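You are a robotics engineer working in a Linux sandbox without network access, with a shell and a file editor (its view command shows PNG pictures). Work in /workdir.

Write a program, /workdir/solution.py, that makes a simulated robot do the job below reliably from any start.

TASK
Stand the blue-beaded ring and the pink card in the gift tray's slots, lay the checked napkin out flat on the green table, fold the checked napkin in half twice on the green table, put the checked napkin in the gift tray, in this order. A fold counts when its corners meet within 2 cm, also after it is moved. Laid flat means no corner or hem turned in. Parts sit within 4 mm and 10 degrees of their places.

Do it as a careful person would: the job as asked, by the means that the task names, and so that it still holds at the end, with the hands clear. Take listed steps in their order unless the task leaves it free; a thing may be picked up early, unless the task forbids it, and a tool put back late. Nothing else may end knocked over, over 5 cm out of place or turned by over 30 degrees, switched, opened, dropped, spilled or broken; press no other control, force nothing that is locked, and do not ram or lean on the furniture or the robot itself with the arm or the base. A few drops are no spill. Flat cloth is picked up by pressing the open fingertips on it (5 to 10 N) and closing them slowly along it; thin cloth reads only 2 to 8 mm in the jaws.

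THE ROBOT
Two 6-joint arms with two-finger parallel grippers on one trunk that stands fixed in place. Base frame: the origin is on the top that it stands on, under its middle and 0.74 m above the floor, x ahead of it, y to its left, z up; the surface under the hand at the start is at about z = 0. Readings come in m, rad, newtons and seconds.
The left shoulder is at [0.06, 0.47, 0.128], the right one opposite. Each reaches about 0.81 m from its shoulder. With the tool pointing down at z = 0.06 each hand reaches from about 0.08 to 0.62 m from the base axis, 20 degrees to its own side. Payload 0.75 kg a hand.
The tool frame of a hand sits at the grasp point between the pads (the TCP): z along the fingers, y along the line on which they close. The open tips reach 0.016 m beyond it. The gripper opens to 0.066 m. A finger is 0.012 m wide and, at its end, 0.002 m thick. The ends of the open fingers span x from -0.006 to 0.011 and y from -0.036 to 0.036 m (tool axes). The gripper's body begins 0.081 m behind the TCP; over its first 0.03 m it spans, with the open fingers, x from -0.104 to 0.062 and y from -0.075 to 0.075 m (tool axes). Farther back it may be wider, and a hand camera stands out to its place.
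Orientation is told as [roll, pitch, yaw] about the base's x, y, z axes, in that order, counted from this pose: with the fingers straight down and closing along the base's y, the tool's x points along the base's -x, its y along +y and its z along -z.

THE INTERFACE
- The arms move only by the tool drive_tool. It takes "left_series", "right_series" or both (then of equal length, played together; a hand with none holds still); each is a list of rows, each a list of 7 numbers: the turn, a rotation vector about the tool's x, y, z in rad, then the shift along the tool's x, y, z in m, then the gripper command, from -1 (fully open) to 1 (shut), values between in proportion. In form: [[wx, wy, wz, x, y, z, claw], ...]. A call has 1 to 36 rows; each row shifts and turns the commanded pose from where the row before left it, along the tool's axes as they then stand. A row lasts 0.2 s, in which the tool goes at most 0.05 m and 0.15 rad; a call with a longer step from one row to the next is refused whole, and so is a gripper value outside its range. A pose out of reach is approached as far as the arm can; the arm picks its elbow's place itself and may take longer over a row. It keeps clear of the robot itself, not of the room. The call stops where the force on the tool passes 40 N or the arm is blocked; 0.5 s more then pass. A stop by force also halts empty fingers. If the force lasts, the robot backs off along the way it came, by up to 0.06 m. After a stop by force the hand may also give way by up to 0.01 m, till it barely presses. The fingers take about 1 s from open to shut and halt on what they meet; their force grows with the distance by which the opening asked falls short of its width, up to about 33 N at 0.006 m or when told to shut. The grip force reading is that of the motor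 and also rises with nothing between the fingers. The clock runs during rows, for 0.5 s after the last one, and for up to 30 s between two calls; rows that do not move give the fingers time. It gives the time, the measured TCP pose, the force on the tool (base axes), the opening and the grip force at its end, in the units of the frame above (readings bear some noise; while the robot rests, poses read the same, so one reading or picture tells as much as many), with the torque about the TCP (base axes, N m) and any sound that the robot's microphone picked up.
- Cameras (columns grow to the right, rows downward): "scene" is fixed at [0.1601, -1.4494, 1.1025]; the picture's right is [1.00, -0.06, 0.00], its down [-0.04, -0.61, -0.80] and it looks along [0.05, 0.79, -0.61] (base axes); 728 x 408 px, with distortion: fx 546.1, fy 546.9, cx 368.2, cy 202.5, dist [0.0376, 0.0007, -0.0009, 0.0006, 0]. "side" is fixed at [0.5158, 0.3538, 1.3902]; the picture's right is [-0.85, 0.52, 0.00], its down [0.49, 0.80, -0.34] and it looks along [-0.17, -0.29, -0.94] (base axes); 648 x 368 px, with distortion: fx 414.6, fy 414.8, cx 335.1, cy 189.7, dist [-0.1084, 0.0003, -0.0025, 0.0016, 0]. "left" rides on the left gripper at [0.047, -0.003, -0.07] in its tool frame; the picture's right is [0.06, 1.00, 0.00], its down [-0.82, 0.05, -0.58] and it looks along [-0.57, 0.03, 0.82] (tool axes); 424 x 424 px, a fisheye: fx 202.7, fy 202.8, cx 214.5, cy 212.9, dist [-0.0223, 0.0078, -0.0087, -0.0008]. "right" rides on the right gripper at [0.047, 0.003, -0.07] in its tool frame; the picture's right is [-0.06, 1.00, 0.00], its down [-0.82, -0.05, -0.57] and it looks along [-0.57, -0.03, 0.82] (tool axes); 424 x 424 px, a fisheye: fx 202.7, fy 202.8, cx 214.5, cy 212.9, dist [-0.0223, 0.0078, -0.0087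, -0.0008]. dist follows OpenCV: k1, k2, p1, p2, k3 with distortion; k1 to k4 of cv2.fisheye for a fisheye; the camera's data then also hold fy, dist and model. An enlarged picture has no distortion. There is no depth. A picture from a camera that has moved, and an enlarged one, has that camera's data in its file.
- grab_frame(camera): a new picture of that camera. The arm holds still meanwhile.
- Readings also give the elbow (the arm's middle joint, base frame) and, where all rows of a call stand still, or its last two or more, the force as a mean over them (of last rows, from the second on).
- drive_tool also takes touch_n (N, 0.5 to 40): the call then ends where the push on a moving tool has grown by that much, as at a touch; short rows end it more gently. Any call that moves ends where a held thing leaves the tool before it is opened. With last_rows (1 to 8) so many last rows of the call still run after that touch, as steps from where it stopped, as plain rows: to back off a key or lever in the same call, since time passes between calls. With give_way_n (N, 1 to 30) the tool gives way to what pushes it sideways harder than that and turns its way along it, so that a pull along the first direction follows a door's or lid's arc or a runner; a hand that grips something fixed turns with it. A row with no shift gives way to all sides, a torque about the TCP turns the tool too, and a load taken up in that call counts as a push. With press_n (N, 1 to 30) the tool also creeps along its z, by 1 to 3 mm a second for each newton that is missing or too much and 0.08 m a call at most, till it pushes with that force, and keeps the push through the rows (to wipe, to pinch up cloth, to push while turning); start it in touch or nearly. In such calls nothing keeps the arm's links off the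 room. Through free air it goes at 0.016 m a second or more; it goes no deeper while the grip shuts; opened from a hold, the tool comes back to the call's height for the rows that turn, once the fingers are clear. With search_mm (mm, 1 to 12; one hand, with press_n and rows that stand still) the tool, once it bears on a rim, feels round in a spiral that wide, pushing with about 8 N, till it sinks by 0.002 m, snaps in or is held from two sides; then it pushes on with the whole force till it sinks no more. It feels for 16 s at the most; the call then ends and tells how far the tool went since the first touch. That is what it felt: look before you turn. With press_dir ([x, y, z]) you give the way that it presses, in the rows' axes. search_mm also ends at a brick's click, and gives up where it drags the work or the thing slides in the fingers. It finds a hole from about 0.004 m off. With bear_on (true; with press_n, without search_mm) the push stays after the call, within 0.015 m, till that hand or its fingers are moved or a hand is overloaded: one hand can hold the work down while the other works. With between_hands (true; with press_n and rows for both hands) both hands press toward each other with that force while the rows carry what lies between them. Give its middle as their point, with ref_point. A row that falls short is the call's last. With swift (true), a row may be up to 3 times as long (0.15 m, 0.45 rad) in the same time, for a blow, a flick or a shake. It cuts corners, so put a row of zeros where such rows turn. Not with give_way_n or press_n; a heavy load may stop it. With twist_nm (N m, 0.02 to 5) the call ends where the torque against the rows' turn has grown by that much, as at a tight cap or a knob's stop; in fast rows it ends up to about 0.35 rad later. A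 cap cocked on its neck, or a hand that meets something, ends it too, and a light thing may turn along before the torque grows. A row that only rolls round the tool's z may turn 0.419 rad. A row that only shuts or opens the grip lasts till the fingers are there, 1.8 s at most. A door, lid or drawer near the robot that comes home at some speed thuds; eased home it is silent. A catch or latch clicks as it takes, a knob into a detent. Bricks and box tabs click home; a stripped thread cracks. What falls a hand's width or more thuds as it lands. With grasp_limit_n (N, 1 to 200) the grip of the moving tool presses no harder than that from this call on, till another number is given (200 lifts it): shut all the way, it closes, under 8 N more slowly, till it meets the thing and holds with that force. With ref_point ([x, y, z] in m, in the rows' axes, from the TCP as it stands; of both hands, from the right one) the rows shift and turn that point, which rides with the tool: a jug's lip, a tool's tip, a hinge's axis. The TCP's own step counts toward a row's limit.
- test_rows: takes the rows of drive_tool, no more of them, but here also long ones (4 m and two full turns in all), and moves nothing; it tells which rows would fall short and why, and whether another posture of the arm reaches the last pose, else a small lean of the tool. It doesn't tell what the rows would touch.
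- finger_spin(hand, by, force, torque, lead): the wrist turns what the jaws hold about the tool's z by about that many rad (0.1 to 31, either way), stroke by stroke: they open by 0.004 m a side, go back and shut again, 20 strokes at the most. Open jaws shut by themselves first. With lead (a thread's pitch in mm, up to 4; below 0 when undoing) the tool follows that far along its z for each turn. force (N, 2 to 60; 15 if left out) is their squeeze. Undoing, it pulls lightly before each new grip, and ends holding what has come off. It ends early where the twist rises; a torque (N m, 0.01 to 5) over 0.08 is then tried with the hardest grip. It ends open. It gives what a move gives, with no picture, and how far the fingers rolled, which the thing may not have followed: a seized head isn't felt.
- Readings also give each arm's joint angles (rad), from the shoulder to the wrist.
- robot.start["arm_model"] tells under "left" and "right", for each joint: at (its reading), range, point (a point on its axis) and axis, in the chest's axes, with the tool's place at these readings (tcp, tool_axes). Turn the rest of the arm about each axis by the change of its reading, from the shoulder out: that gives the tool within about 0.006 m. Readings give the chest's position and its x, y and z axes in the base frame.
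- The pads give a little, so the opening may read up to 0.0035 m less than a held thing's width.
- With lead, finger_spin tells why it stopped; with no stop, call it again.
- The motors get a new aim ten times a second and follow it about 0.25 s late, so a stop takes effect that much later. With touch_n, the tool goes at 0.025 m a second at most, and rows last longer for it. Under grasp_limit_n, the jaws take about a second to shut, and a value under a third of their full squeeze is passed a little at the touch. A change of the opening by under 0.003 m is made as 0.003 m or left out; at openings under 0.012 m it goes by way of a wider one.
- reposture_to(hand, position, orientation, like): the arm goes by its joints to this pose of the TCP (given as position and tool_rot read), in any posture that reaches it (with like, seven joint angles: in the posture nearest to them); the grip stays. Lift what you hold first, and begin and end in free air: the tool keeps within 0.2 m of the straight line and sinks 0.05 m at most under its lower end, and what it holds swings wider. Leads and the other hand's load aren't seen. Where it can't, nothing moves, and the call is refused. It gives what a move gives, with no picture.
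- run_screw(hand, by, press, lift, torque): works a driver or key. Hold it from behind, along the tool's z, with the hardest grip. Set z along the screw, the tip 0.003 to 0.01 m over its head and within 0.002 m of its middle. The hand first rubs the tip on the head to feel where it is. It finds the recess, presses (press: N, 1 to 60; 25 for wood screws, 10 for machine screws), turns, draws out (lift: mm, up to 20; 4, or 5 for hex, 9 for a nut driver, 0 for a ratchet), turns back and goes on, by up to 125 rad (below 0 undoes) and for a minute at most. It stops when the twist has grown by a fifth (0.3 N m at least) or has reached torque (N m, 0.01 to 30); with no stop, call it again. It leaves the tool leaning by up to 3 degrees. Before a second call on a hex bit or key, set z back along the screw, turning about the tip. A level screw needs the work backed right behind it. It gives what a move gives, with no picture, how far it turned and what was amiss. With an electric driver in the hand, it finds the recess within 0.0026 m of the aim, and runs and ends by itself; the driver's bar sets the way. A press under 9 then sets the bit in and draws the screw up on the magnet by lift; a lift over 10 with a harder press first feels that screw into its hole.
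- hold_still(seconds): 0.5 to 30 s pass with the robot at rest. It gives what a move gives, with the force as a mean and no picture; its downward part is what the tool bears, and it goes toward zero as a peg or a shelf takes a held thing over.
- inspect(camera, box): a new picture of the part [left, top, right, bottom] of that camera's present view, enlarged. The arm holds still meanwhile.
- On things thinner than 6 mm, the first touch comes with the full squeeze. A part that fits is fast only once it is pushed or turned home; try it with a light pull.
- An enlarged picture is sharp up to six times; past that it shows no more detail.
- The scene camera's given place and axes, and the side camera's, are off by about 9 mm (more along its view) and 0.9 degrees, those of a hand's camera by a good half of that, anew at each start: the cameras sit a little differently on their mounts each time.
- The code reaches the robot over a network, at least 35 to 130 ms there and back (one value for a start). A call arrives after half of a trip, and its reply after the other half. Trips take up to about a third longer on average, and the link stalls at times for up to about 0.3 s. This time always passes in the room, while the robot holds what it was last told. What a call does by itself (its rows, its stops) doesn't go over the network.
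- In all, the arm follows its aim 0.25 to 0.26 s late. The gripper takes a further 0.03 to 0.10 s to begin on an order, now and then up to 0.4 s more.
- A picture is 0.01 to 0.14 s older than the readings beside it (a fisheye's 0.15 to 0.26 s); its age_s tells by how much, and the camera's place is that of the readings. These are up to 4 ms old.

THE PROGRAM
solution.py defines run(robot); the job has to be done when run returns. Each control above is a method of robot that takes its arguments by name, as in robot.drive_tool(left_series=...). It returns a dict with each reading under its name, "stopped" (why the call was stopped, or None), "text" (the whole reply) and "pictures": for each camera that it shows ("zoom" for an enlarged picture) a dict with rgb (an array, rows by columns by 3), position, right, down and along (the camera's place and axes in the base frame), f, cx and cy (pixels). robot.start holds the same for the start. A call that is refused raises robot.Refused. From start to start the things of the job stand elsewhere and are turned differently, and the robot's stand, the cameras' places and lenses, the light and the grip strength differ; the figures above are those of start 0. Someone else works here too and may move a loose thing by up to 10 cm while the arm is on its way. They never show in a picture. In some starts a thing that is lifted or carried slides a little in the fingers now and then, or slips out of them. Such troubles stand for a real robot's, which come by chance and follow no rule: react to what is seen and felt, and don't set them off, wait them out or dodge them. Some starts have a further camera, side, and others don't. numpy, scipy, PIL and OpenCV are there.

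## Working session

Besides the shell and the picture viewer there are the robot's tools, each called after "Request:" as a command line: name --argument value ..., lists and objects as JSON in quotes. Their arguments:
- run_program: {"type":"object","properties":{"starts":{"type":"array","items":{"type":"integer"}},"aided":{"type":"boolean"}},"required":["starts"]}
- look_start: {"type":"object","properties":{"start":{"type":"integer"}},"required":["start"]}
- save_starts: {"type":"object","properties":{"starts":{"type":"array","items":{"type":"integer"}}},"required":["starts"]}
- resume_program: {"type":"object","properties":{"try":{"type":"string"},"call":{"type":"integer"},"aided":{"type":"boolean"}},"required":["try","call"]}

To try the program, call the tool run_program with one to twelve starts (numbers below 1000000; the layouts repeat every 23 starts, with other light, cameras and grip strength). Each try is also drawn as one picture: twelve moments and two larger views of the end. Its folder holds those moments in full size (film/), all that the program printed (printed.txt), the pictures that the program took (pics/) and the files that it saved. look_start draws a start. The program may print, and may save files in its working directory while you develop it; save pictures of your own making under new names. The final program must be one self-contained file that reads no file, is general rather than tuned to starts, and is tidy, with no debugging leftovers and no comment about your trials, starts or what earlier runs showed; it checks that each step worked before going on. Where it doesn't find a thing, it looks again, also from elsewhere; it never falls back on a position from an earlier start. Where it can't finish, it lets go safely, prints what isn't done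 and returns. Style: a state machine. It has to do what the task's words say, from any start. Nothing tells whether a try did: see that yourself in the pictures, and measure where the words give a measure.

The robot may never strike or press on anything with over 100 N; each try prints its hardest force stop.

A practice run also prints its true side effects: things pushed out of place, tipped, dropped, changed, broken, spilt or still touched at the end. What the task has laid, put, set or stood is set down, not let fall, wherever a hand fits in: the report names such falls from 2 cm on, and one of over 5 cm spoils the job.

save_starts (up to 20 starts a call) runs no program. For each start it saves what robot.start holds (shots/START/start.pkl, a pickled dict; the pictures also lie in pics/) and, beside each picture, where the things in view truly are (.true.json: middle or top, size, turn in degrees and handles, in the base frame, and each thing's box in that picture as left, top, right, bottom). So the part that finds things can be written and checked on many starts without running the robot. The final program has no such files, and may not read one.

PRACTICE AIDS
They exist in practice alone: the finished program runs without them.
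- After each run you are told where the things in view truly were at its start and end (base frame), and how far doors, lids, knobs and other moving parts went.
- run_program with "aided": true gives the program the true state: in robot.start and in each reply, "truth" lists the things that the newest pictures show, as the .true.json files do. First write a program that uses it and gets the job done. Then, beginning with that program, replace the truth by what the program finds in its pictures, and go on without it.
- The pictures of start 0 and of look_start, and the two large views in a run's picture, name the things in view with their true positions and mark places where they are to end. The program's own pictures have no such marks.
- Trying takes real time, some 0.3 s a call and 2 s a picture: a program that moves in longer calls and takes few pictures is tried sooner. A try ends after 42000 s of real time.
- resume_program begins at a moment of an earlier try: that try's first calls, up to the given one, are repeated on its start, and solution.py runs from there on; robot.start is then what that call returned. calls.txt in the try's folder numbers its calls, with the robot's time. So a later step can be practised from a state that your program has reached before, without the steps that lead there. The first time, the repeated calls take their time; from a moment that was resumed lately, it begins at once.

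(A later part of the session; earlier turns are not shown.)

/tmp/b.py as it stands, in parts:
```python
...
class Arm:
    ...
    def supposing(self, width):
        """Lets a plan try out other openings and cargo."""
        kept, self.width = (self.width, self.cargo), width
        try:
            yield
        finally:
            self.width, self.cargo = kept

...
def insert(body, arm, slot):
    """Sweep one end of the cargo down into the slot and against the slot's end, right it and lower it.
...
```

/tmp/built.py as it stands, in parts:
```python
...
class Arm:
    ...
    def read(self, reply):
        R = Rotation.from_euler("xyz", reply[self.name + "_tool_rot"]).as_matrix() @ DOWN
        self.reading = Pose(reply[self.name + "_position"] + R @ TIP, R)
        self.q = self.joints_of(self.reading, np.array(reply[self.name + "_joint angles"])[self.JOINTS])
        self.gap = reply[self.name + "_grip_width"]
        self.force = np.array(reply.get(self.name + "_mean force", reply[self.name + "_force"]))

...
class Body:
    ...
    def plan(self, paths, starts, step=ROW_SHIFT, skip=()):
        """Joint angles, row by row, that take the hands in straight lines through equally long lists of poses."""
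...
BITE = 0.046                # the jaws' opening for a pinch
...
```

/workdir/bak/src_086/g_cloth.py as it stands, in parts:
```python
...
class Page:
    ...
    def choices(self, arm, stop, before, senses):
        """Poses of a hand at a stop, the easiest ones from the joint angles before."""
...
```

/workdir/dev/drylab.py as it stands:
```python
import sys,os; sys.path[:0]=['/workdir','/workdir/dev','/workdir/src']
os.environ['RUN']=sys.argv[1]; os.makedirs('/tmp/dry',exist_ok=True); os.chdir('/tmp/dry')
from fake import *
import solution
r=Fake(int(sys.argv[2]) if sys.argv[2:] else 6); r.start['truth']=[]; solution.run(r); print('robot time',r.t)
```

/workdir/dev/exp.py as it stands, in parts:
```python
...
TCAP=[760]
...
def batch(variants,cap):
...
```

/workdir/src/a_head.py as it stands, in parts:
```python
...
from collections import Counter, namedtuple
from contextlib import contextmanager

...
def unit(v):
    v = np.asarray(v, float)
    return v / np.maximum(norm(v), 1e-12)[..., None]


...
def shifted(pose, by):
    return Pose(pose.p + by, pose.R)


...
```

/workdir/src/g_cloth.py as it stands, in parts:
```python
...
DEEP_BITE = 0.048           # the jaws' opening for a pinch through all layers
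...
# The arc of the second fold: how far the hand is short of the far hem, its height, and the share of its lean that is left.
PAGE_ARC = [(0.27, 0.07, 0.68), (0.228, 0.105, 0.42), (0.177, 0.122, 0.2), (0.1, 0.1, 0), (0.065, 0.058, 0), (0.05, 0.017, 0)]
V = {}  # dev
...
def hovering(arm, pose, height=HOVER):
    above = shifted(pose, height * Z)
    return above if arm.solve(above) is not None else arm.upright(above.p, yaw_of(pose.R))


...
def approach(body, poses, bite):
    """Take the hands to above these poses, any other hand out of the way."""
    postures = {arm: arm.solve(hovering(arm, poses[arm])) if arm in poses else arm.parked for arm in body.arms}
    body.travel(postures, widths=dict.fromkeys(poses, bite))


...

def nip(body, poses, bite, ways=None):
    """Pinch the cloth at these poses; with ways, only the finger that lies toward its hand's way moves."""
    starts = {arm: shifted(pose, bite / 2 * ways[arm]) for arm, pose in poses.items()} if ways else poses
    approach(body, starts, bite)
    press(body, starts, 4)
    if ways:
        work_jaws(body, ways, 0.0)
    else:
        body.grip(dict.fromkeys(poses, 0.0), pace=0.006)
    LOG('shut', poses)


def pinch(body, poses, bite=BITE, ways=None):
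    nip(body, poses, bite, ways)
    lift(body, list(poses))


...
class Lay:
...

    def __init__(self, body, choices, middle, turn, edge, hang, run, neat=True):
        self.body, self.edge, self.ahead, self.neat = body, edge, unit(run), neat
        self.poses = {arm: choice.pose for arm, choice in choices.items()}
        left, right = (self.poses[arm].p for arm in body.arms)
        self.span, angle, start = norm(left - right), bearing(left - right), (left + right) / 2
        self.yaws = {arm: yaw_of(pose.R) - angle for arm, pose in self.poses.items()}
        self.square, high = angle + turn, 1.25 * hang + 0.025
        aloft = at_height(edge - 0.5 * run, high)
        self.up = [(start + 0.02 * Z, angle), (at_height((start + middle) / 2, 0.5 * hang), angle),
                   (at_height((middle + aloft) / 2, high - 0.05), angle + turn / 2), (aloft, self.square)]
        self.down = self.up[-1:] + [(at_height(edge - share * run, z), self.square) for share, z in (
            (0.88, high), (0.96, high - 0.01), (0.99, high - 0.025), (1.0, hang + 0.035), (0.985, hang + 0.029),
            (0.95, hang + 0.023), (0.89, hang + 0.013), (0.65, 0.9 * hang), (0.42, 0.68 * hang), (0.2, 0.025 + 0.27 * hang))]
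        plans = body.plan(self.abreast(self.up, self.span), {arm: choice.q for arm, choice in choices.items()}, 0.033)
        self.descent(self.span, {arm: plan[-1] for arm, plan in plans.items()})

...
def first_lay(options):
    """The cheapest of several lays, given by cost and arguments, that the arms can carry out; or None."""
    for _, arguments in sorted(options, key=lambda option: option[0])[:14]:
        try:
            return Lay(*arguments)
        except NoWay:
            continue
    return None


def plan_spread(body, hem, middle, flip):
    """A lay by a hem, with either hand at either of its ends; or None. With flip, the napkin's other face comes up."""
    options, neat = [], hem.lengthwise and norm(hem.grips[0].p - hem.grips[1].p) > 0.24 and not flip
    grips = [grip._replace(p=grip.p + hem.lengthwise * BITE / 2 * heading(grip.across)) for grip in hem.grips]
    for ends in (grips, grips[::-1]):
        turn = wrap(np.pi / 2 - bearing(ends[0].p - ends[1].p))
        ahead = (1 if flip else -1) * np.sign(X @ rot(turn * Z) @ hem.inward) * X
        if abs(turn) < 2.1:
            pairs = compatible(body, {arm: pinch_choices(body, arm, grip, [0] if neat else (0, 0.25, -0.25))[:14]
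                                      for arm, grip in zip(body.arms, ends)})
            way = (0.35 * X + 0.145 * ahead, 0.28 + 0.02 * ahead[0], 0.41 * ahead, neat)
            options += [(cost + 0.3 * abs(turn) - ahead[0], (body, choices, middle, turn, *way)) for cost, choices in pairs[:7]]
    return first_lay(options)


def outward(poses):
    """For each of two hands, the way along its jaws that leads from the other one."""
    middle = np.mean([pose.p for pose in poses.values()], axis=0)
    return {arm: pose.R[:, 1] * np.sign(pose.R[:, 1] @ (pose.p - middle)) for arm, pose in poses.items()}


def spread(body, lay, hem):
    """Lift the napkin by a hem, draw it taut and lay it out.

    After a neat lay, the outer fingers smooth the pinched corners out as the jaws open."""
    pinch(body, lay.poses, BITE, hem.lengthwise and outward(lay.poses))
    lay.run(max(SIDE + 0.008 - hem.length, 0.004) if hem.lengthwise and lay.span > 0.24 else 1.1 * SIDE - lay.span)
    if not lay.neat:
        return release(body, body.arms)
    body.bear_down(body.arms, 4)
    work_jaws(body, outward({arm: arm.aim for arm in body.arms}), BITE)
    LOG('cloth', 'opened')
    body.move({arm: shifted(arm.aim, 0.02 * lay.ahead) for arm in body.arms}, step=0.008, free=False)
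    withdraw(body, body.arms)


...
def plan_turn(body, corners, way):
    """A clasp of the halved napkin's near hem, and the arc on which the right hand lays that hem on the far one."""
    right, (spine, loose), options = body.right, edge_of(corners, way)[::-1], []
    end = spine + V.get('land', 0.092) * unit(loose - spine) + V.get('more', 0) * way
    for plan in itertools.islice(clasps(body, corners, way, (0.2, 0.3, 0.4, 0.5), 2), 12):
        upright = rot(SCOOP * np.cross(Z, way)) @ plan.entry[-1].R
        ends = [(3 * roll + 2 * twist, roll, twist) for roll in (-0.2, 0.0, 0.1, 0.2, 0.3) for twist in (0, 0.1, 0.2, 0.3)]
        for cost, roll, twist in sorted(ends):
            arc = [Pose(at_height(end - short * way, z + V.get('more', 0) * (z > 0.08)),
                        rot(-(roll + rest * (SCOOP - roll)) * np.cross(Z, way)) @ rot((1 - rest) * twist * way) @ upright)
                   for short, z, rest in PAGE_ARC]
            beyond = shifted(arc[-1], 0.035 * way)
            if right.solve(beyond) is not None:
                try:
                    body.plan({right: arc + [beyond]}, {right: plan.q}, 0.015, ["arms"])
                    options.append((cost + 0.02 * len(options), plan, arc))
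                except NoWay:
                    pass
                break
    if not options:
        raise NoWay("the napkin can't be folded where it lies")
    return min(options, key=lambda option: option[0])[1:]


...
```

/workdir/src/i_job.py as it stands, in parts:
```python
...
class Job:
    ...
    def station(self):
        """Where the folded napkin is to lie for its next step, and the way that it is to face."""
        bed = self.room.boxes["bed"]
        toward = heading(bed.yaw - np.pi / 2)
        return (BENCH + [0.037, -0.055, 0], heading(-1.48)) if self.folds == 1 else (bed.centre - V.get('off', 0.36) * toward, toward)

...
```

```bash
cd /workdir; python - <<'E'
s=open('src/g_cloth.py').read()
s=s.replace('''def nip(body, poses, bite, ways=None):
    """Pinch the cloth at these poses; with ways, only the finger that lies toward its hand's way moves."""
    starts = {arm: shifted(pose, bite / 2 * ways[arm]) for arm, pose in poses.items()} if ways else poses
    approach(body, starts, bite)
''','''def before_nip(poses, bite, ways):
    return {arm: shifted(pose, bite / 2 * ways[arm]) for arm, pose in poses.items()} if ways else poses


def check_nip(body, choices, bite, ways):
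    """Make sure that the hands have a way down to a pinch, and through it."""
    starts = before_nip({arm: choice.pose for arm, choice in choices.items()}, bite, ways)
    with ExitStack() as stack:
        for arm in choices:
            stack.enter_context(arm.supposing(bite))
        body.plan({arm: [shifted(start, -0.004 * Z), shifted(start, 0.01 * Z), hovering(arm, start)] for arm, start in starts.items()},
                  {arm: choice.q for arm, choice in choices.items()}, 0.025, ["bed"] + ["arms"] * (len(choices) == 1))


def nip(body, poses, bite, ways=None):
    """Pinch the cloth at these poses; with ways, only the finger that lies toward its hand's way moves."""
    starts = before_nip(poses, bite, ways)
    approach(body, starts, bite)
''')
s=s.replace('''    def __init__(self, body, choices, middle, turn, edge, hang, run, neat=True):
        self.body, self.edge, self.ahead, self.neat = body, edge, unit(run), neat
        self.poses = {arm: choice.pose for arm, choice in choices.items()}
''','''    def __init__(self, body, choices, middle, turn, edge, hang, run, neat=True, lengthwise=False):
        self.body, self.edge, self.ahead, self.neat = body, edge, unit(run), neat
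        self.poses = {arm: choice.pose for arm, choice in choices.items()}
        self.ways = lengthwise and outward(self.poses)
        check_nip(body, choices, DEEP_BITE, self.ways)
''')
s=s.replace("0.41 * ahead, neat)","0.41 * ahead, neat, hem.lengthwise)")
s=s.replace("pinch(body, lay.poses, BITE, hem.lengthwise and outward(lay.poses))","pinch(body, lay.poses, BITE, lay.ways)")
s=s.replace("[:14]:\n        try:\n            return Lay","[:20]:\n        try:\n            return Lay")
s=s.replace("for cost, choices in pairs[:7]]","for cost, choices in pairs[:10]]")
s=s.replace("PAGE_ARC = [(0.27, 0.07, 0.68), (0.228, 0.105, 0.42), (0.177, 0.122, 0.2), (0.1, 0.1, 0), (0.065, 0.058, 0), (0.05, 0.017, 0)]",
 "PAGE_ARC = [(0.253, 0.07, 0.68), (0.211, 0.122, 0.42), (0.16, 0.139, 0.2), (0.083, 0.117, 0), (0.048, 0.058, 0), (0.033, 0.017, 0)]")
s=s.replace("end = spine + V.get('land', 0.092) * unit(loose - spine) + V.get('more', 0) * way","end = spine + 0.092 * unit(loose - spine)")
s=s.replace("z + V.get('more', 0) * (z > 0.08))","z)")
for k,v in dict(inset='0.1',tilt='0.035',pin='0.025',pinset='0.035',fw='0.02',inw='0.02',up='0.05',deep='0.02').items():
    s=s.replace("V.get('%s', %s)"%(k,v),v)
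open('src/g_cloth.py','w').write(s)
s=open('src/i_job.py').read()
s=s.replace("V.get('off', 0.36)","0.36"); open('src/i_job.py','w').write(s)
s=open('src/a_head.py').read()
s=s.replace("from contextlib import contextmanager","from contextlib import ExitStack, contextmanager"); open('src/a_head.py','w').write(s)
E
grep -n "V.get" src/*.py; cat /tmp/t_dry2.py; cat dev/dry.sh; python dev/build.py /tmp/built.py; wc /tmp/built.py
```

```text
import sys; sys.path[:0]=['/workdir','/workdir/dev','/workdir/src']
from job import *
from fake import Fake
import g_cloth
def load(s,n):
    b,pics,C=load_view(f'/workdir/runs/032_start{s}/v/{n:03d}_top.pkl'); tv=TopView(pics,b.room)
    r=Fake(s%23); r.body=b; b.robot=r
    for a in b.arms: a.cargo=None
    return b,tv,r
for s,n in((23,201),(23,248),(37,268),(44,321),(34,225)):
  for flip in (False,True):
    b,tv,r=load(s,n); t=time.time()
    for h in tv.hems()[:10]:
        lay=plan_spread(b,h,tv.middle,flip)
        if lay: break
    spread(b,lay,h); print(s,n,'ear',has_ear(tv.quad()),'spread',flip,h.lengthwise,h.inward.round(1),lay.neat,lay.ahead,round(r.t),'cpu',round(time.time()-t,1))
  b,tv,r=load(s,n); q=tv.quad()
  if folds_of(q)==0:
        t=time.time(); fold_first(b,q.corners); print('  fold',round(r.t),round(time.time()-t,1))
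#!/bin/bash
cd /workdir/dev; export OMP_NUM_THREADS=1 OPENBLAS_NUM_THREADS=1
echo "$@" | tr ' ' '\n' | xargs -P2 -I{} sh -c 'python dry.py {} 2>&1 | grep -v "CHECK\|^\[" | cut -c1-330 | tr "\n" " " | sed "s/\(end [0-9]*\).*/\1/; s/=== start//"; echo' | grep . | sort -n
unused: []
2791 lines
  2790  17491 140451 /tmp/built.py
```

```bash
cd /workdir; export OMP_NUM_THREADS=1; (time python /tmp/t_dry2.py) 2>&1 | tail -22; python dev/drylab.py 89 15 2>&1 | tail -3; bash dev/dry.sh 0 4 7 9 13 16 21 22
```

```text
23 201 ear False spread False True [-0.1  1.   0. ] True [1. 0. 0.] 38 cpu 1.9
23 201 ear False spread True True [-0.1  1.   0. ] False [1. 0. 0.] 39 cpu 2.3
23 248 ear False spread False True [-1. -0.  0.] True [1. 0. 0.] 38 cpu 2.2
23 248 ear False spread True True [-1. -0.  0.] False [-1. -0. -0.] 34 cpu 1.8
37 268 ear True spread False True [ 0. -1.  0.] True [-1. -0. -0.] 37 cpu 2.4
37 268 ear True spread True True [ 0. -1.  0.] False [1. 0. 0.] 36 cpu 3.0
44 321 ear True spread False True [-1.  -0.1  0. ] True [1. 0. 0.] 38 cpu 3.6
44 321 ear True spread True True [-1.  -0.1  0. ] False [-1. -0. -0.] 35 cpu 1.1
34 225 ear True spread False True [-0. -1.  0.] True [-1. -0. -0.] 38 cpu 1.4
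34 225 ear True spread True True [-0. -1.  0.] False [1. 0. 0.] 37 cpu 1.6

real	0m37.569s
user	0m36.578s
sys	0m0.744s
All done.
END 95 calls 342 ring [ 454 -270   51] y90 t0 card [ 454 -390   43] y90 t0 stand [256 443  13] y-50 t0 block [123 290  15] y-74 t0 open 0.51 top 10 pairs 4 6 [ 216 -157    1] [ 213 -152    1] [ 550 -118    5] [ 550 -115    3]
robot time 95.80000000000001
 0 ri r13 ca l0 ca r4 ch st l0 cl l13 cl in bl l9 All done. {'stand': 0, 'block': 0} t 169 cpu 21 
 4 ri l9 ri r4 ca l4 ca r4 ch st l0 cl l13 cl in bl l9 All done. {'stand': 0, 'block': 0} t 183 cpu 14 
 7 ri l0 ri r4 ca l13 ca r4 ch st l9 cl in bl All done. {'stand': 0} t 151 cpu 11 
 9 ri l17 ri r4 ca l4 ca r4 ch st l4 cl in bl All done. {'stand': 0} t 156 cpu 11 
 13 ri r9 ca l4 ca r4 ch st l4 cl in bl All done. {'stand': 0} t 140 cpu 6 
 16 ri l4 ri r4 ca ca l21 ca r4 ch st l13 cl in bl All done. {'stand': 27} t 170 cpu 39 
 21 ri l0 ri r4 ca ca l13 ca r4 ch st l9 cl in bl All done. {'stand': 27} t 168 cpu 27 
 22 ri l0 ri r4 ca l4 ca r4 ch st l0 cl l4 cl in bl l4 All done. {'stand': 0, 'block': 0} t 188 cpu 10 
```

```bash
cd /workdir; cp solution.py bak/testbed_solution.py; cp -r src bak/src_090; cat > solution.py <<'E'
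import sys; sys.path.insert(0,'/workdir/dev')
from exp import *
TCAP[0]=900
run=batch({s:{} for s in range(70,82)},40)
E
python -c "import solution"
```

```text
(no output)
```

Request:
run_program --starts '[70,71,72,73,74,75,76,77,78,79,80,81]' --aided true

```text
start 70: the program ran to its end; ended at 999 s after 580 calls; force stops 0; side effects: none; picture: runs/090_start70/film.png
truly, at the start (base frame, m): blue-beaded ring middle [0.123, 0.258, 0.038], turned 68.0 degrees; pink card middle [0.28, 0.431, 0.038], turned -94.0 degrees; checked napkin middle [0.452, 0.355, 0.023], its own corners [[0.337, 0.378, 0.01], [0.406, 0.282, 0.001], [0.412, 0.3, 0.028], [0.568, 0.451, 0.001]], 21% lying open; green table top [0.33, 0.005, 0.0], turned -90.0 degrees; gift tray top [0.305, -0.33, 0.005], turned -90.0 degrees; card stand middle [0.281, 0.431, 0.013], turned -94.0 degrees; ring block middle [0.21, 0.275, 0.015], turned -90.0 degrees; gift tray middle [0.33, -0.33, 0.016], turned -90.0 degrees
truly, at the end (base frame, m): blue-beaded ring middle [0.453, -0.271, 0.051], turned -90.0 degrees; pink card middle [0.452, -0.392, 0.043], turned 90.0 degrees; checked napkin middle [0.457, -0.066, 0.006], its own corners [[0.409, -0.205, 0.005], [0.562, -0.113, 0.001], [0.557, -0.119, 0.016], [0.56, -0.114, 0.028]], 32% lying open; green table top [0.33, 0.005, 0.0], turned -90.0 degrees; gift tray top [0.305, -0.331, 0.005], turned -90.0 degrees; card stand middle [0.28, 0.431, 0.013], turned -94.0 degrees; gift tray middle [0.33, -0.331, 0.016], turned -90.0 degrees; ring block middle [0.21, 0.275, 0.015], turned -90.0 degrees; fretwork pane middle [0.142, -0.7, 0.053], turned 0.0 degrees; fretwork pane middle [0.142, -0.75, 0.053], turned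 0.0 degrees

start 71: the program ran to its end; ended at 931 s after 539 calls; force stops 1, the hardest at 40 N; side effects: none; picture: runs/090_start71/film.png
truly, at the start (base frame, m): blue-beaded ring middle [0.136, 0.321, 0.038], turned 77.0 degrees; pink card middle [0.299, 0.45, 0.038], turned -67.0 degrees; checked napkin middle [0.389, 0.273, 0.025], its own corners [[0.284, 0.302, 0.005], [0.357, 0.208, 0.001], [0.349, 0.209, 0.018], [0.477, 0.368, 0.001]], 22% lying open; green table top [0.33, 0.005, 0.0], turned -90.0 degrees; gift tray top [0.305, -0.33, 0.005], turned -90.0 degrees; ring block middle [0.21, 0.275, 0.015], turned -90.0 degrees; card stand middle [0.3, 0.45, 0.013], turned -67.0 degrees; gift tray middle [0.33, -0.33, 0.016], turned -90.0 degrees
truly, at the end (base frame, m): blue-beaded ring middle [0.453, -0.268, 0.051], turned -90.0 degrees; pink card middle [0.453, -0.389, 0.043], turned 90.0 degrees; checked napkin middle [0.344, -0.014, 0.001], its own corners [[0.179, 0.124, 0.001], [0.502, 0.148, 0.01], [0.513, -0.18, 0.008], [0.171, -0.187, 0.001]], 97% lying open; green table top [0.33, 0.005, 0.0], turned -90.0 degrees; gift tray top [0.306, -0.329, 0.005], turned -90.0 degrees; card stand middle [0.3, 0.452, 0.013], turned -67.0 degrees; gift tray middle [0.331, -0.329, 0.016], turned -90.0 degrees; ring block middle [0.21, 0.275, 0.015], turned -90.0 degrees; fretwork pane middle [0.142, -0.7, 0.053], turned 0.0 degrees; fretwork pane middle [0.142, -0.75, 0.053], turned 0.0 degrees

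start 72: the program ran to its end; ended at 877 s after 489 calls; force stops 0; side effects: none; picture: runs/090_start72/film.png
truly, at the start (base frame, m): blue-beaded ring middle [0.13, 0.253, 0.038], turned 119.0 degrees; pink card middle [0.211, 0.435, 0.038], turned -80.0 degrees; checked napkin middle [0.406, 0.308, 0.025], its own corners [[0.299, 0.316, 0.018], [0.372, 0.226, 0.001], [0.402, 0.239, 0.015], [0.446, 0.439, 0.005]], 20% lying open; green table top [0.33, 0.005, 0.0], turned -90.0 degrees; gift tray top [0.305, -0.33, 0.005], turned -90.0 degrees; gift tray middle [0.33, -0.33, 0.016], turned -90.0 degrees; card stand middle [0.212, 0.435, 0.013], turned -80.0 degrees; ring block middle [0.21, 0.275, 0.015], turned -90.0 degrees; fretwork pane middle [0.142, -0.7, 0.053], turned 0.0 degrees; fretwork pane middle [0.142, -0.75, 0.053], turned 0.0 degrees; pink votive middle [0.28, -0.85, 0.03], turned -90.0 degrees; pane block middle [0.142, -0.775, 0.013], turned -90.0 degrees
truly, at the end (base frame, m): blue-beaded ring middle [0.453, -0.269, 0.051], turned 91.0 degrees; pink card middle [0.455, -0.389, 0.043], turned -90.0 degrees; checked napkin middle [0.322, -0.325, 0.008], its own corners [[0.391, -0.229, 0.012], [0.395, -0.247, 0.012], [0.381, -0.232, 0.006], [0.386, -0.23, 0.01]], 26% lying open; green table top [0.33, 0.005, 0.0], turned -90.0 degrees; gift tray top [0.306, -0.33, 0.005], turned -90.0 degrees; gift tray middle [0.331, -0.33, 0.016], turned -90.0 degrees; card stand middle [0.212, 0.436, 0.013], turned -80.0 degrees; ring block middle [0.21, 0.275, 0.015], turned -90.0 degrees; fretwork pane middle [0.142, -0.7, 0.053], turned 0.0 degrees; fretwork pane middle [0.142, -0.75, 0.053], turned 0.0 degrees

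start 73: the program ran to its end; ended at 968 s after 555 calls; force stops 0; side effects: none; picture: runs/090_start73/film.png
truly, at the start (base frame, m): blue-beaded ring middle [0.125, 0.227, 0.038], turned 142.0 degrees; pink card middle [0.256, 0.366, 0.038], turned -102.0 degrees; checked napkin middle [0.385, 0.222, 0.023], its own corners [[0.283, 0.286, 0.006], [0.314, 0.166, 0.001], [0.331, 0.191, 0.015], [0.466, 0.284, 0.001]], 22% lying open; green table top [0.33, -0.045, 0.0], turned -90.0 degrees; gift tray top [0.305, -0.38, 0.005], turned -90.0 degrees; card stand middle [0.257, 0.366, 0.013], turned -102.0 degrees; ring block middle [0.21, 0.225, 0.015], turned -90.0 degrees; gift tray middle [0.33, -0.38, 0.016], turned -90.0 degrees
truly, at the end (base frame, m): blue-beaded ring middle [0.454, -0.32, 0.051], turned -90.0 degrees; pink card middle [0.453, -0.441, 0.043], turned 90.0 degrees; checked napkin middle [0.341, -0.012, 0.002], its own corners [[0.182, 0.16, 0.004], [0.165, -0.115, 0.002], [0.469, -0.117, 0.001], [0.498, 0.126, 0.001]], 86% lying open; green table top [0.33, -0.045, 0.0], turned -90.0 degrees; gift tray top [0.307, -0.381, 0.005], turned -90.0 degrees; gift tray middle [0.332, -0.381, 0.016], turned -90.0 degrees; card stand middle [0.259, 0.366, 0.013], turned -101.0 degrees; ring block middle [0.211, 0.227, 0.015], turned -90.0 degrees; fretwork pane middle [0.142, -0.75, 0.053], turned 0.0 degrees

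start 74: the program ran to its end; ended at 848 s after 475 calls; force stops 0; side effects: none; picture: runs/090_start74/film.png
truly, at the start (base frame, m): blue-beaded ring middle [0.07, 0.119, 0.038], turned 49.0 degrees; pink card middle [0.17, 0.267, 0.038], turned -89.0 degrees; checked napkin middle [0.372, 0.411, 0.024], its own corners [[0.279, 0.392, 0.015], [0.359, 0.33, 0.001], [0.353, 0.35, 0.013], [0.389, 0.557, 0.005]], 21% lying open; green table top [0.33, 0.005, 0.0], turned -90.0 degrees; gift tray top [0.305, -0.33, 0.005], turned -90.0 degrees; card stand middle [0.171, 0.267, 0.013], turned -89.0 degrees; gift tray middle [0.33, -0.33, 0.016], turned -90.0 degrees; ring block middle [0.047, 0.214, 0.015], turned -52.0 degrees
truly, at the end (base frame, m): blue-beaded ring middle [0.451, -0.271, 0.051], turned -90.0 degrees; pink card middle [0.451, -0.392, 0.043], turned 90.0 degrees; checked napkin middle [0.323, -0.33, 0.008], its own corners [[0.4, -0.236, 0.009], [0.402, -0.263, 0.018], [0.387, -0.239, 0.006], [0.394, -0.237, 0.006]], 26% lying open; green table top [0.33, 0.005, 0.0], turned -90.0 degrees; gift tray top [0.303, -0.331, 0.005], turned -90.0 degrees; gift tray middle [0.328, -0.331, 0.016], turned -90.0 degrees; card stand middle [0.174, 0.267, 0.013], turned -88.0 degrees; fretwork pane middle [0.142, -0.7, 0.053], turned 0.0 degrees; fretwork pane middle [0.142, -0.75, 0.053], turned 0.0 degrees; ring block middle [0.047, 0.214, 0.015], turned -52.0 degrees

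start 75: the program ran to its end; ended at 928 s after 507 calls; force stops 0; side effects: none; picture: runs/090_start75/film.png
truly, at the start (base frame, m): blue-beaded ring middle [0.127, 0.292, 0.038], turned 159.0 degrees; pink card middle [0.236, 0.428, 0.038], turned -68.0 degrees; checked napkin middle [0.408, 0.293, 0.024], its own corners [[0.302, 0.297, 0.009], [0.389, 0.221, 0.001], [0.391, 0.221, 0.019], [0.433, 0.418, 0.003]], 19% lying open; green table top [0.33, 0.005, 0.0], turned -90.0 degrees; gift tray top [0.305, -0.33, 0.005], turned -90.0 degrees; gift tray middle [0.33, -0.33, 0.016], turned -90.0 degrees; card stand middle [0.237, 0.429, 0.013], turned -68.0 degrees; ring block middle [0.21, 0.275, 0.015], turned -90.0 degrees; fretwork pane middle [0.142, -0.7, 0.053], turned 0.0 degrees; fretwork pane middle [0.142, -0.75, 0.053], turned 0.0 degrees; pink votive middle [0.28, -0.85, 0.03], turned -90.0 degrees; pane block middle [0.142, -0.775, 0.013], turned -90.0 degrees; fretwork pane middle [0.142, -0.8, 0.053], turned 0.0 degrees
truly, at the end (base frame, m): blue-beaded ring middle [0.453, -0.27, 0.051], turned -91.0 degrees; pink card middle [0.453, -0.391, 0.043], turned 90.0 degrees; checked napkin middle [0.21, -0.049, 0.016], its own corners [[0.216, 0.089, 0.006], [0.164, -0.182, 0.001], [0.212, -0.18, 0.002], [0.287, 0.061, 0.001]], 21% lying open; green table top [0.33, 0.005, 0.0], turned -90.0 degrees; gift tray top [0.305, -0.33, 0.005], turned -90.0 degrees; gift tray middle [0.33, -0.33, 0.016], turned -90.0 degrees; card stand middle [0.237, 0.431, 0.013], turned -67.0 degrees; ring block middle [0.21, 0.275, 0.015], turned -90.0 degrees; fretwork pane middle [0.142, -0.7, 0.053], turned 0.0 degrees;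 fretwork pane middle [0.142, -0.75, 0.053], turned 0.0 degrees

start 76: the program ran to its end; ended at 959 s after 544 calls; force stops 0; side effects: none; picture: runs/090_start76/film.png
truly, at the start (base frame, m): blue-beaded ring middle [0.242, 0.183, 0.038], turned -169.0 degrees; pink card middle [0.23, 0.407, 0.038], turned -85.0 degrees; checked napkin middle [0.437, 0.374, 0.023], its own corners [[0.34, 0.39, 0.002], [0.407, 0.3, 0.001], [0.397, 0.301, 0.001], [0.528, 0.487, 0.002]], 21% lying open; green table top [0.33, 0.005, 0.0], turned -90.0 degrees; gift tray top [0.305, -0.33, 0.005], turned -90.0 degrees; card stand middle [0.231, 0.407, 0.013], turned -85.0 degrees; ring block middle [0.21, 0.275, 0.015], turned -90.0 degrees; gift tray middle [0.33, -0.33, 0.016], turned -90.0 degrees
truly, at the end (base frame, m): blue-beaded ring middle [0.453, -0.269, 0.051], turned 90.0 degrees; pink card middle [0.453, -0.39, 0.043], turned 90.0 degrees; checked napkin middle [0.35, 0.0, 0.001], its own corners [[0.177, -0.169, 0.001], [0.502, -0.157, 0.001], [0.522, 0.168, 0.002], [0.197, 0.155, 0.001]], 100% lying open; green table top [0.33, 0.005, 0.0], turned -90.0 degrees; gift tray top [0.306, -0.329, 0.005], turned -90.0 degrees; gift tray middle [0.331, -0.329, 0.016], turned -90.0 degrees; card stand middle [0.229, 0.407, 0.013], turned -85.0 degrees; ring block middle [0.205, 0.237, 0.015], turned -109.0 degrees; fretwork pane middle [0.142, -0.7, 0.053], turned 0.0 degrees; fretwork pane middle [0.142, -0.75, 0.053], turned 0.0 degrees

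start 77: the program ran to its end; ended at 916 s after 523 calls; force stops 0; side effects: none; picture: runs/090_start77/film.png
truly, at the start (base frame, m): blue-beaded ring middle [0.132, 0.288, 0.038], turned -132.0 degrees; pink card middle [0.243, 0.39, 0.038], turned -93.0 degrees; checked napkin middle [0.349, 0.3, 0.021], its own corners [[0.257, 0.347, 0.001], [0.293, 0.229, 0.001], [0.301, 0.239, 0.002], [0.465, 0.389, 0.003]], 23% lying open; green table top [0.33, 0.005, 0.0], turned -90.0 degrees; gift tray top [0.305, -0.33, 0.005], turned -90.0 degrees; gift tray middle [0.33, -0.33, 0.016], turned -90.0 degrees; card stand middle [0.244, 0.39, 0.013], turned -93.0 degrees; ring block middle [0.21, 0.275, 0.015], turned -90.0 degrees; fretwork pane middle [0.142, -0.7, 0.053], turned 0.0 degrees; fretwork pane middle [0.142, -0.75, 0.053], turned 0.0 degrees; pink votive middle [0.28, -0.85, 0.03], turned -90.0 degrees; pane block middle [0.142, -0.775, 0.013], turned -90.0 degrees; fretwork pane middle [0.142, -0.8, 0.053], turned 0.0 degrees
truly, at the end (base frame, m): blue-beaded ring middle [0.453, -0.269, 0.051], turned 90.0 degrees; pink card middle [0.452, -0.39, 0.043], turned 90.0 degrees; checked napkin middle [0.367, -0.004, 0.004], its own corners [[0.205, 0.164, 0.005], [0.525, 0.143, 0.001], [0.511, -0.178, 0.008], [0.208, -0.159, 0.017]], 88% lying open; green table top [0.33, 0.005, 0.0], turned -90.0 degrees; gift tray top [0.306, -0.33, 0.005], turned -90.0 degrees; card stand middle [0.235, 0.4, 0.013], turned -93.0 degrees; gift tray middle [0.331, -0.329, 0.016], turned -90.0 degrees; ring block middle [0.21, 0.275, 0.015], turned -90.0 degrees; fretwork pane middle [0.142, -0.7, 0.053], turned 0.0 degrees; fretwork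 pane middle [0.142, -0.75, 0.053], turned 0.0 degrees

start 78: the program ran to its end; ended at 991 s after 587 calls; force stops 0; side effects: none; picture: runs/090_start78/film.png
truly, at the start (base frame, m): blue-beaded ring middle [0.111, 0.293, 0.038], turned -3.0 degrees; pink card middle [0.261, 0.431, 0.038], turned -65.0 degrees; checked napkin middle [0.443, 0.343, 0.025], its own corners [[0.343, 0.37, 0.004], [0.403, 0.275, 0.001], [0.416, 0.253, 0.051], [0.519, 0.457, 0.002]], 23% lying open; green table top [0.33, 0.005, 0.0], turned -90.0 degrees; gift tray top [0.305, -0.33, 0.005], turned -90.0 degrees; ring block middle [0.21, 0.275, 0.015], turned -90.0 degrees; card stand middle [0.262, 0.431, 0.013], turned -65.0 degrees; gift tray middle [0.33, -0.33, 0.016], turned -90.0 degrees
truly, at the end (base frame, m): blue-beaded ring middle [0.451, -0.269, 0.051], turned -90.0 degrees; pink card middle [0.452, -0.389, 0.043], turned -90.0 degrees; checked napkin middle [0.382, -0.072, 0.003], its own corners [[0.241, -0.193, 0.001], [0.56, -0.111, 0.005], [0.562, -0.111, 0.005], [0.252, -0.17, 0.001]], 50% lying open; green table top [0.33, 0.005, 0.0], turned -90.0 degrees; gift tray top [0.304, -0.329, 0.005], turned -90.0 degrees; card stand middle [0.262, 0.432, 0.013], turned -64.0 degrees; gift tray middle [0.329, -0.329, 0.016], turned -90.0 degrees; ring block middle [0.21, 0.275, 0.015], turned -90.0 degrees; fretwork pane middle [0.142, -0.7, 0.053], turned 0.0 degrees; fretwork pane middle [0.142, -0.75, 0.053], turned 0.0 degrees

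start 79: the program ran to its end; ended at 946 s after 525 calls; force stops 0; side effects: none; picture: runs/090_start79/film.png
truly, at the start (base frame, m): blue-beaded ring middle [0.138, 0.327, 0.038], turned 104.0 degrees; pink card middle [0.226, 0.39, 0.038], turned -91.0 degrees; checked napkin middle [0.428, 0.384, 0.025], its own corners [[0.331, 0.381, 0.003], [0.4, 0.299, 0.001], [0.395, 0.3, 0.001], [0.485, 0.504, 0.001]], 21% lying open; green table top [0.33, 0.005, 0.0], turned -90.0 degrees; gift tray top [0.305, -0.33, 0.005], turned -90.0 degrees; card stand middle [0.227, 0.39, 0.013], turned -91.0 degrees; ring block middle [0.21, 0.275, 0.015], turned -90.0 degrees; gift tray middle [0.33, -0.33, 0.016], turned -90.0 degrees
truly, at the end (base frame, m): blue-beaded ring middle [0.453, -0.269, 0.051], turned -90.0 degrees; pink card middle [0.452, -0.39, 0.043], turned 90.0 degrees; checked napkin middle [0.338, 0.013, 0.001], its own corners [[0.51, 0.185, 0.002], [0.187, 0.167, 0.001], [0.167, -0.16, 0.001], [0.501, -0.16, 0.005]], 99% lying open; green table top [0.33, 0.005, 0.0], turned -90.0 degrees; gift tray top [0.305, -0.33, 0.005], turned -90.0 degrees; card stand middle [0.227, 0.391, 0.013], turned -91.0 degrees; gift tray middle [0.33, -0.33, 0.016], turned -90.0 degrees; ring block middle [0.21, 0.275, 0.015], turned -90.0 degrees; fretwork pane middle [0.142, -0.7, 0.053], turned 0.0 degrees; fretwork pane middle [0.142, -0.75, 0.053], turned 0.0 degrees

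start 80: the program ran to its end; ended at 1045 s after 616 calls; force stops 0; side effects: none; picture: runs/090_start80/film.png
truly, at the start (base frame, m): blue-beaded ring middle [0.014, 0.226, 0.038], turned 5.0 degrees; pink card middle [0.165, 0.298, 0.038], turned -79.0 degrees; checked napkin middle [0.397, 0.376, 0.025], its own corners [[0.309, 0.441, 0.011], [0.313, 0.322, 0.001], [0.364, 0.337, 0.031], [0.504, 0.446, 0.001]], 21% lying open; green table top [0.33, 0.005, 0.0], turned -90.0 degrees; gift tray top [0.305, -0.33, 0.005], turned -90.0 degrees; card stand middle [0.166, 0.298, 0.013], turned -79.0 degrees; ring block middle [0.077, 0.227, 0.015], turned -97.0 degrees; gift tray middle [0.33, -0.33, 0.016], turned -90.0 degrees
truly, at the end (base frame, m): blue-beaded ring middle [0.451, -0.27, 0.051], turned -90.0 degrees; pink card middle [0.45, -0.391, 0.043], turned 90.0 degrees; checked napkin middle [0.382, -0.07, 0.003], its own corners [[0.559, -0.112, 0.001], [0.56, -0.113, 0.001], [0.23, -0.189, 0.003], [0.232, -0.182, 0.002]], 49% lying open; green table top [0.33, 0.005, 0.0], turned -90.0 degrees; gift tray top [0.303, -0.33, 0.005], turned -90.0 degrees; gift tray middle [0.328, -0.33, 0.016], turned -90.0 degrees; card stand middle [0.166, 0.297, 0.013], turned -79.0 degrees; fretwork pane middle [0.142, -0.7, 0.053], turned 0.0 degrees; ring block middle [0.077, 0.227, 0.015], turned -97.0 degrees; fretwork pane middle [0.142, -0.75, 0.053], turned 0.0 degrees

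start 81: the program ran to its end; ended at 1006 s after 531 calls; force stops 0; side effects: none; picture: runs/090_start81/film.png
truly, at the start (base frame, m): blue-beaded ring middle [0.236, 0.13, 0.018], turned 8.0 degrees; pink card middle [0.198, 0.443, 0.038], turned -73.0 degrees; checked napkin middle [0.469, 0.321, 0.021], its own corners [[0.354, 0.323, 0.007], [0.438, 0.234, 0.001], [0.497, 0.236, 0.038], [0.481, 0.441, 0.005]], 23% lying open; green table top [0.33, 0.005, 0.0], turned -90.0 degrees; gift tray top [0.305, -0.33, 0.005], turned -90.0 degrees; ring block middle [0.252, 0.222, 0.015], turned -103.0 degrees; card stand middle [0.199, 0.443, 0.013], turned -73.0 degrees; gift tray middle [0.33, -0.33, 0.016], turned -90.0 degrees
truly, at the end (base frame, m): blue-beaded ring middle [0.455, -0.269, 0.051], turned -90.0 degrees; pink card middle [0.454, -0.39, 0.043], turned -90.0 degrees; checked napkin middle [0.34, -0.009, 0.005], its own corners [[0.513, -0.164, 0.005], [0.181, -0.176, 0.012], [0.191, 0.138, 0.001], [0.496, 0.166, 0.001]], 94% lying open; green table top [0.33, 0.005, 0.0], turned -90.0 degrees; gift tray top [0.307, -0.329, 0.005], turned -90.0 degrees; gift tray middle [0.332, -0.329, 0.016], turned -90.0 degrees; ring block middle [0.255, 0.229, 0.015], turned -101.0 degrees; fretwork pane middle [0.142, -0.7, 0.053], turned 0.0 degrees; fretwork pane middle [0.142, -0.75, 0.053], turned 0.0 degrees
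```

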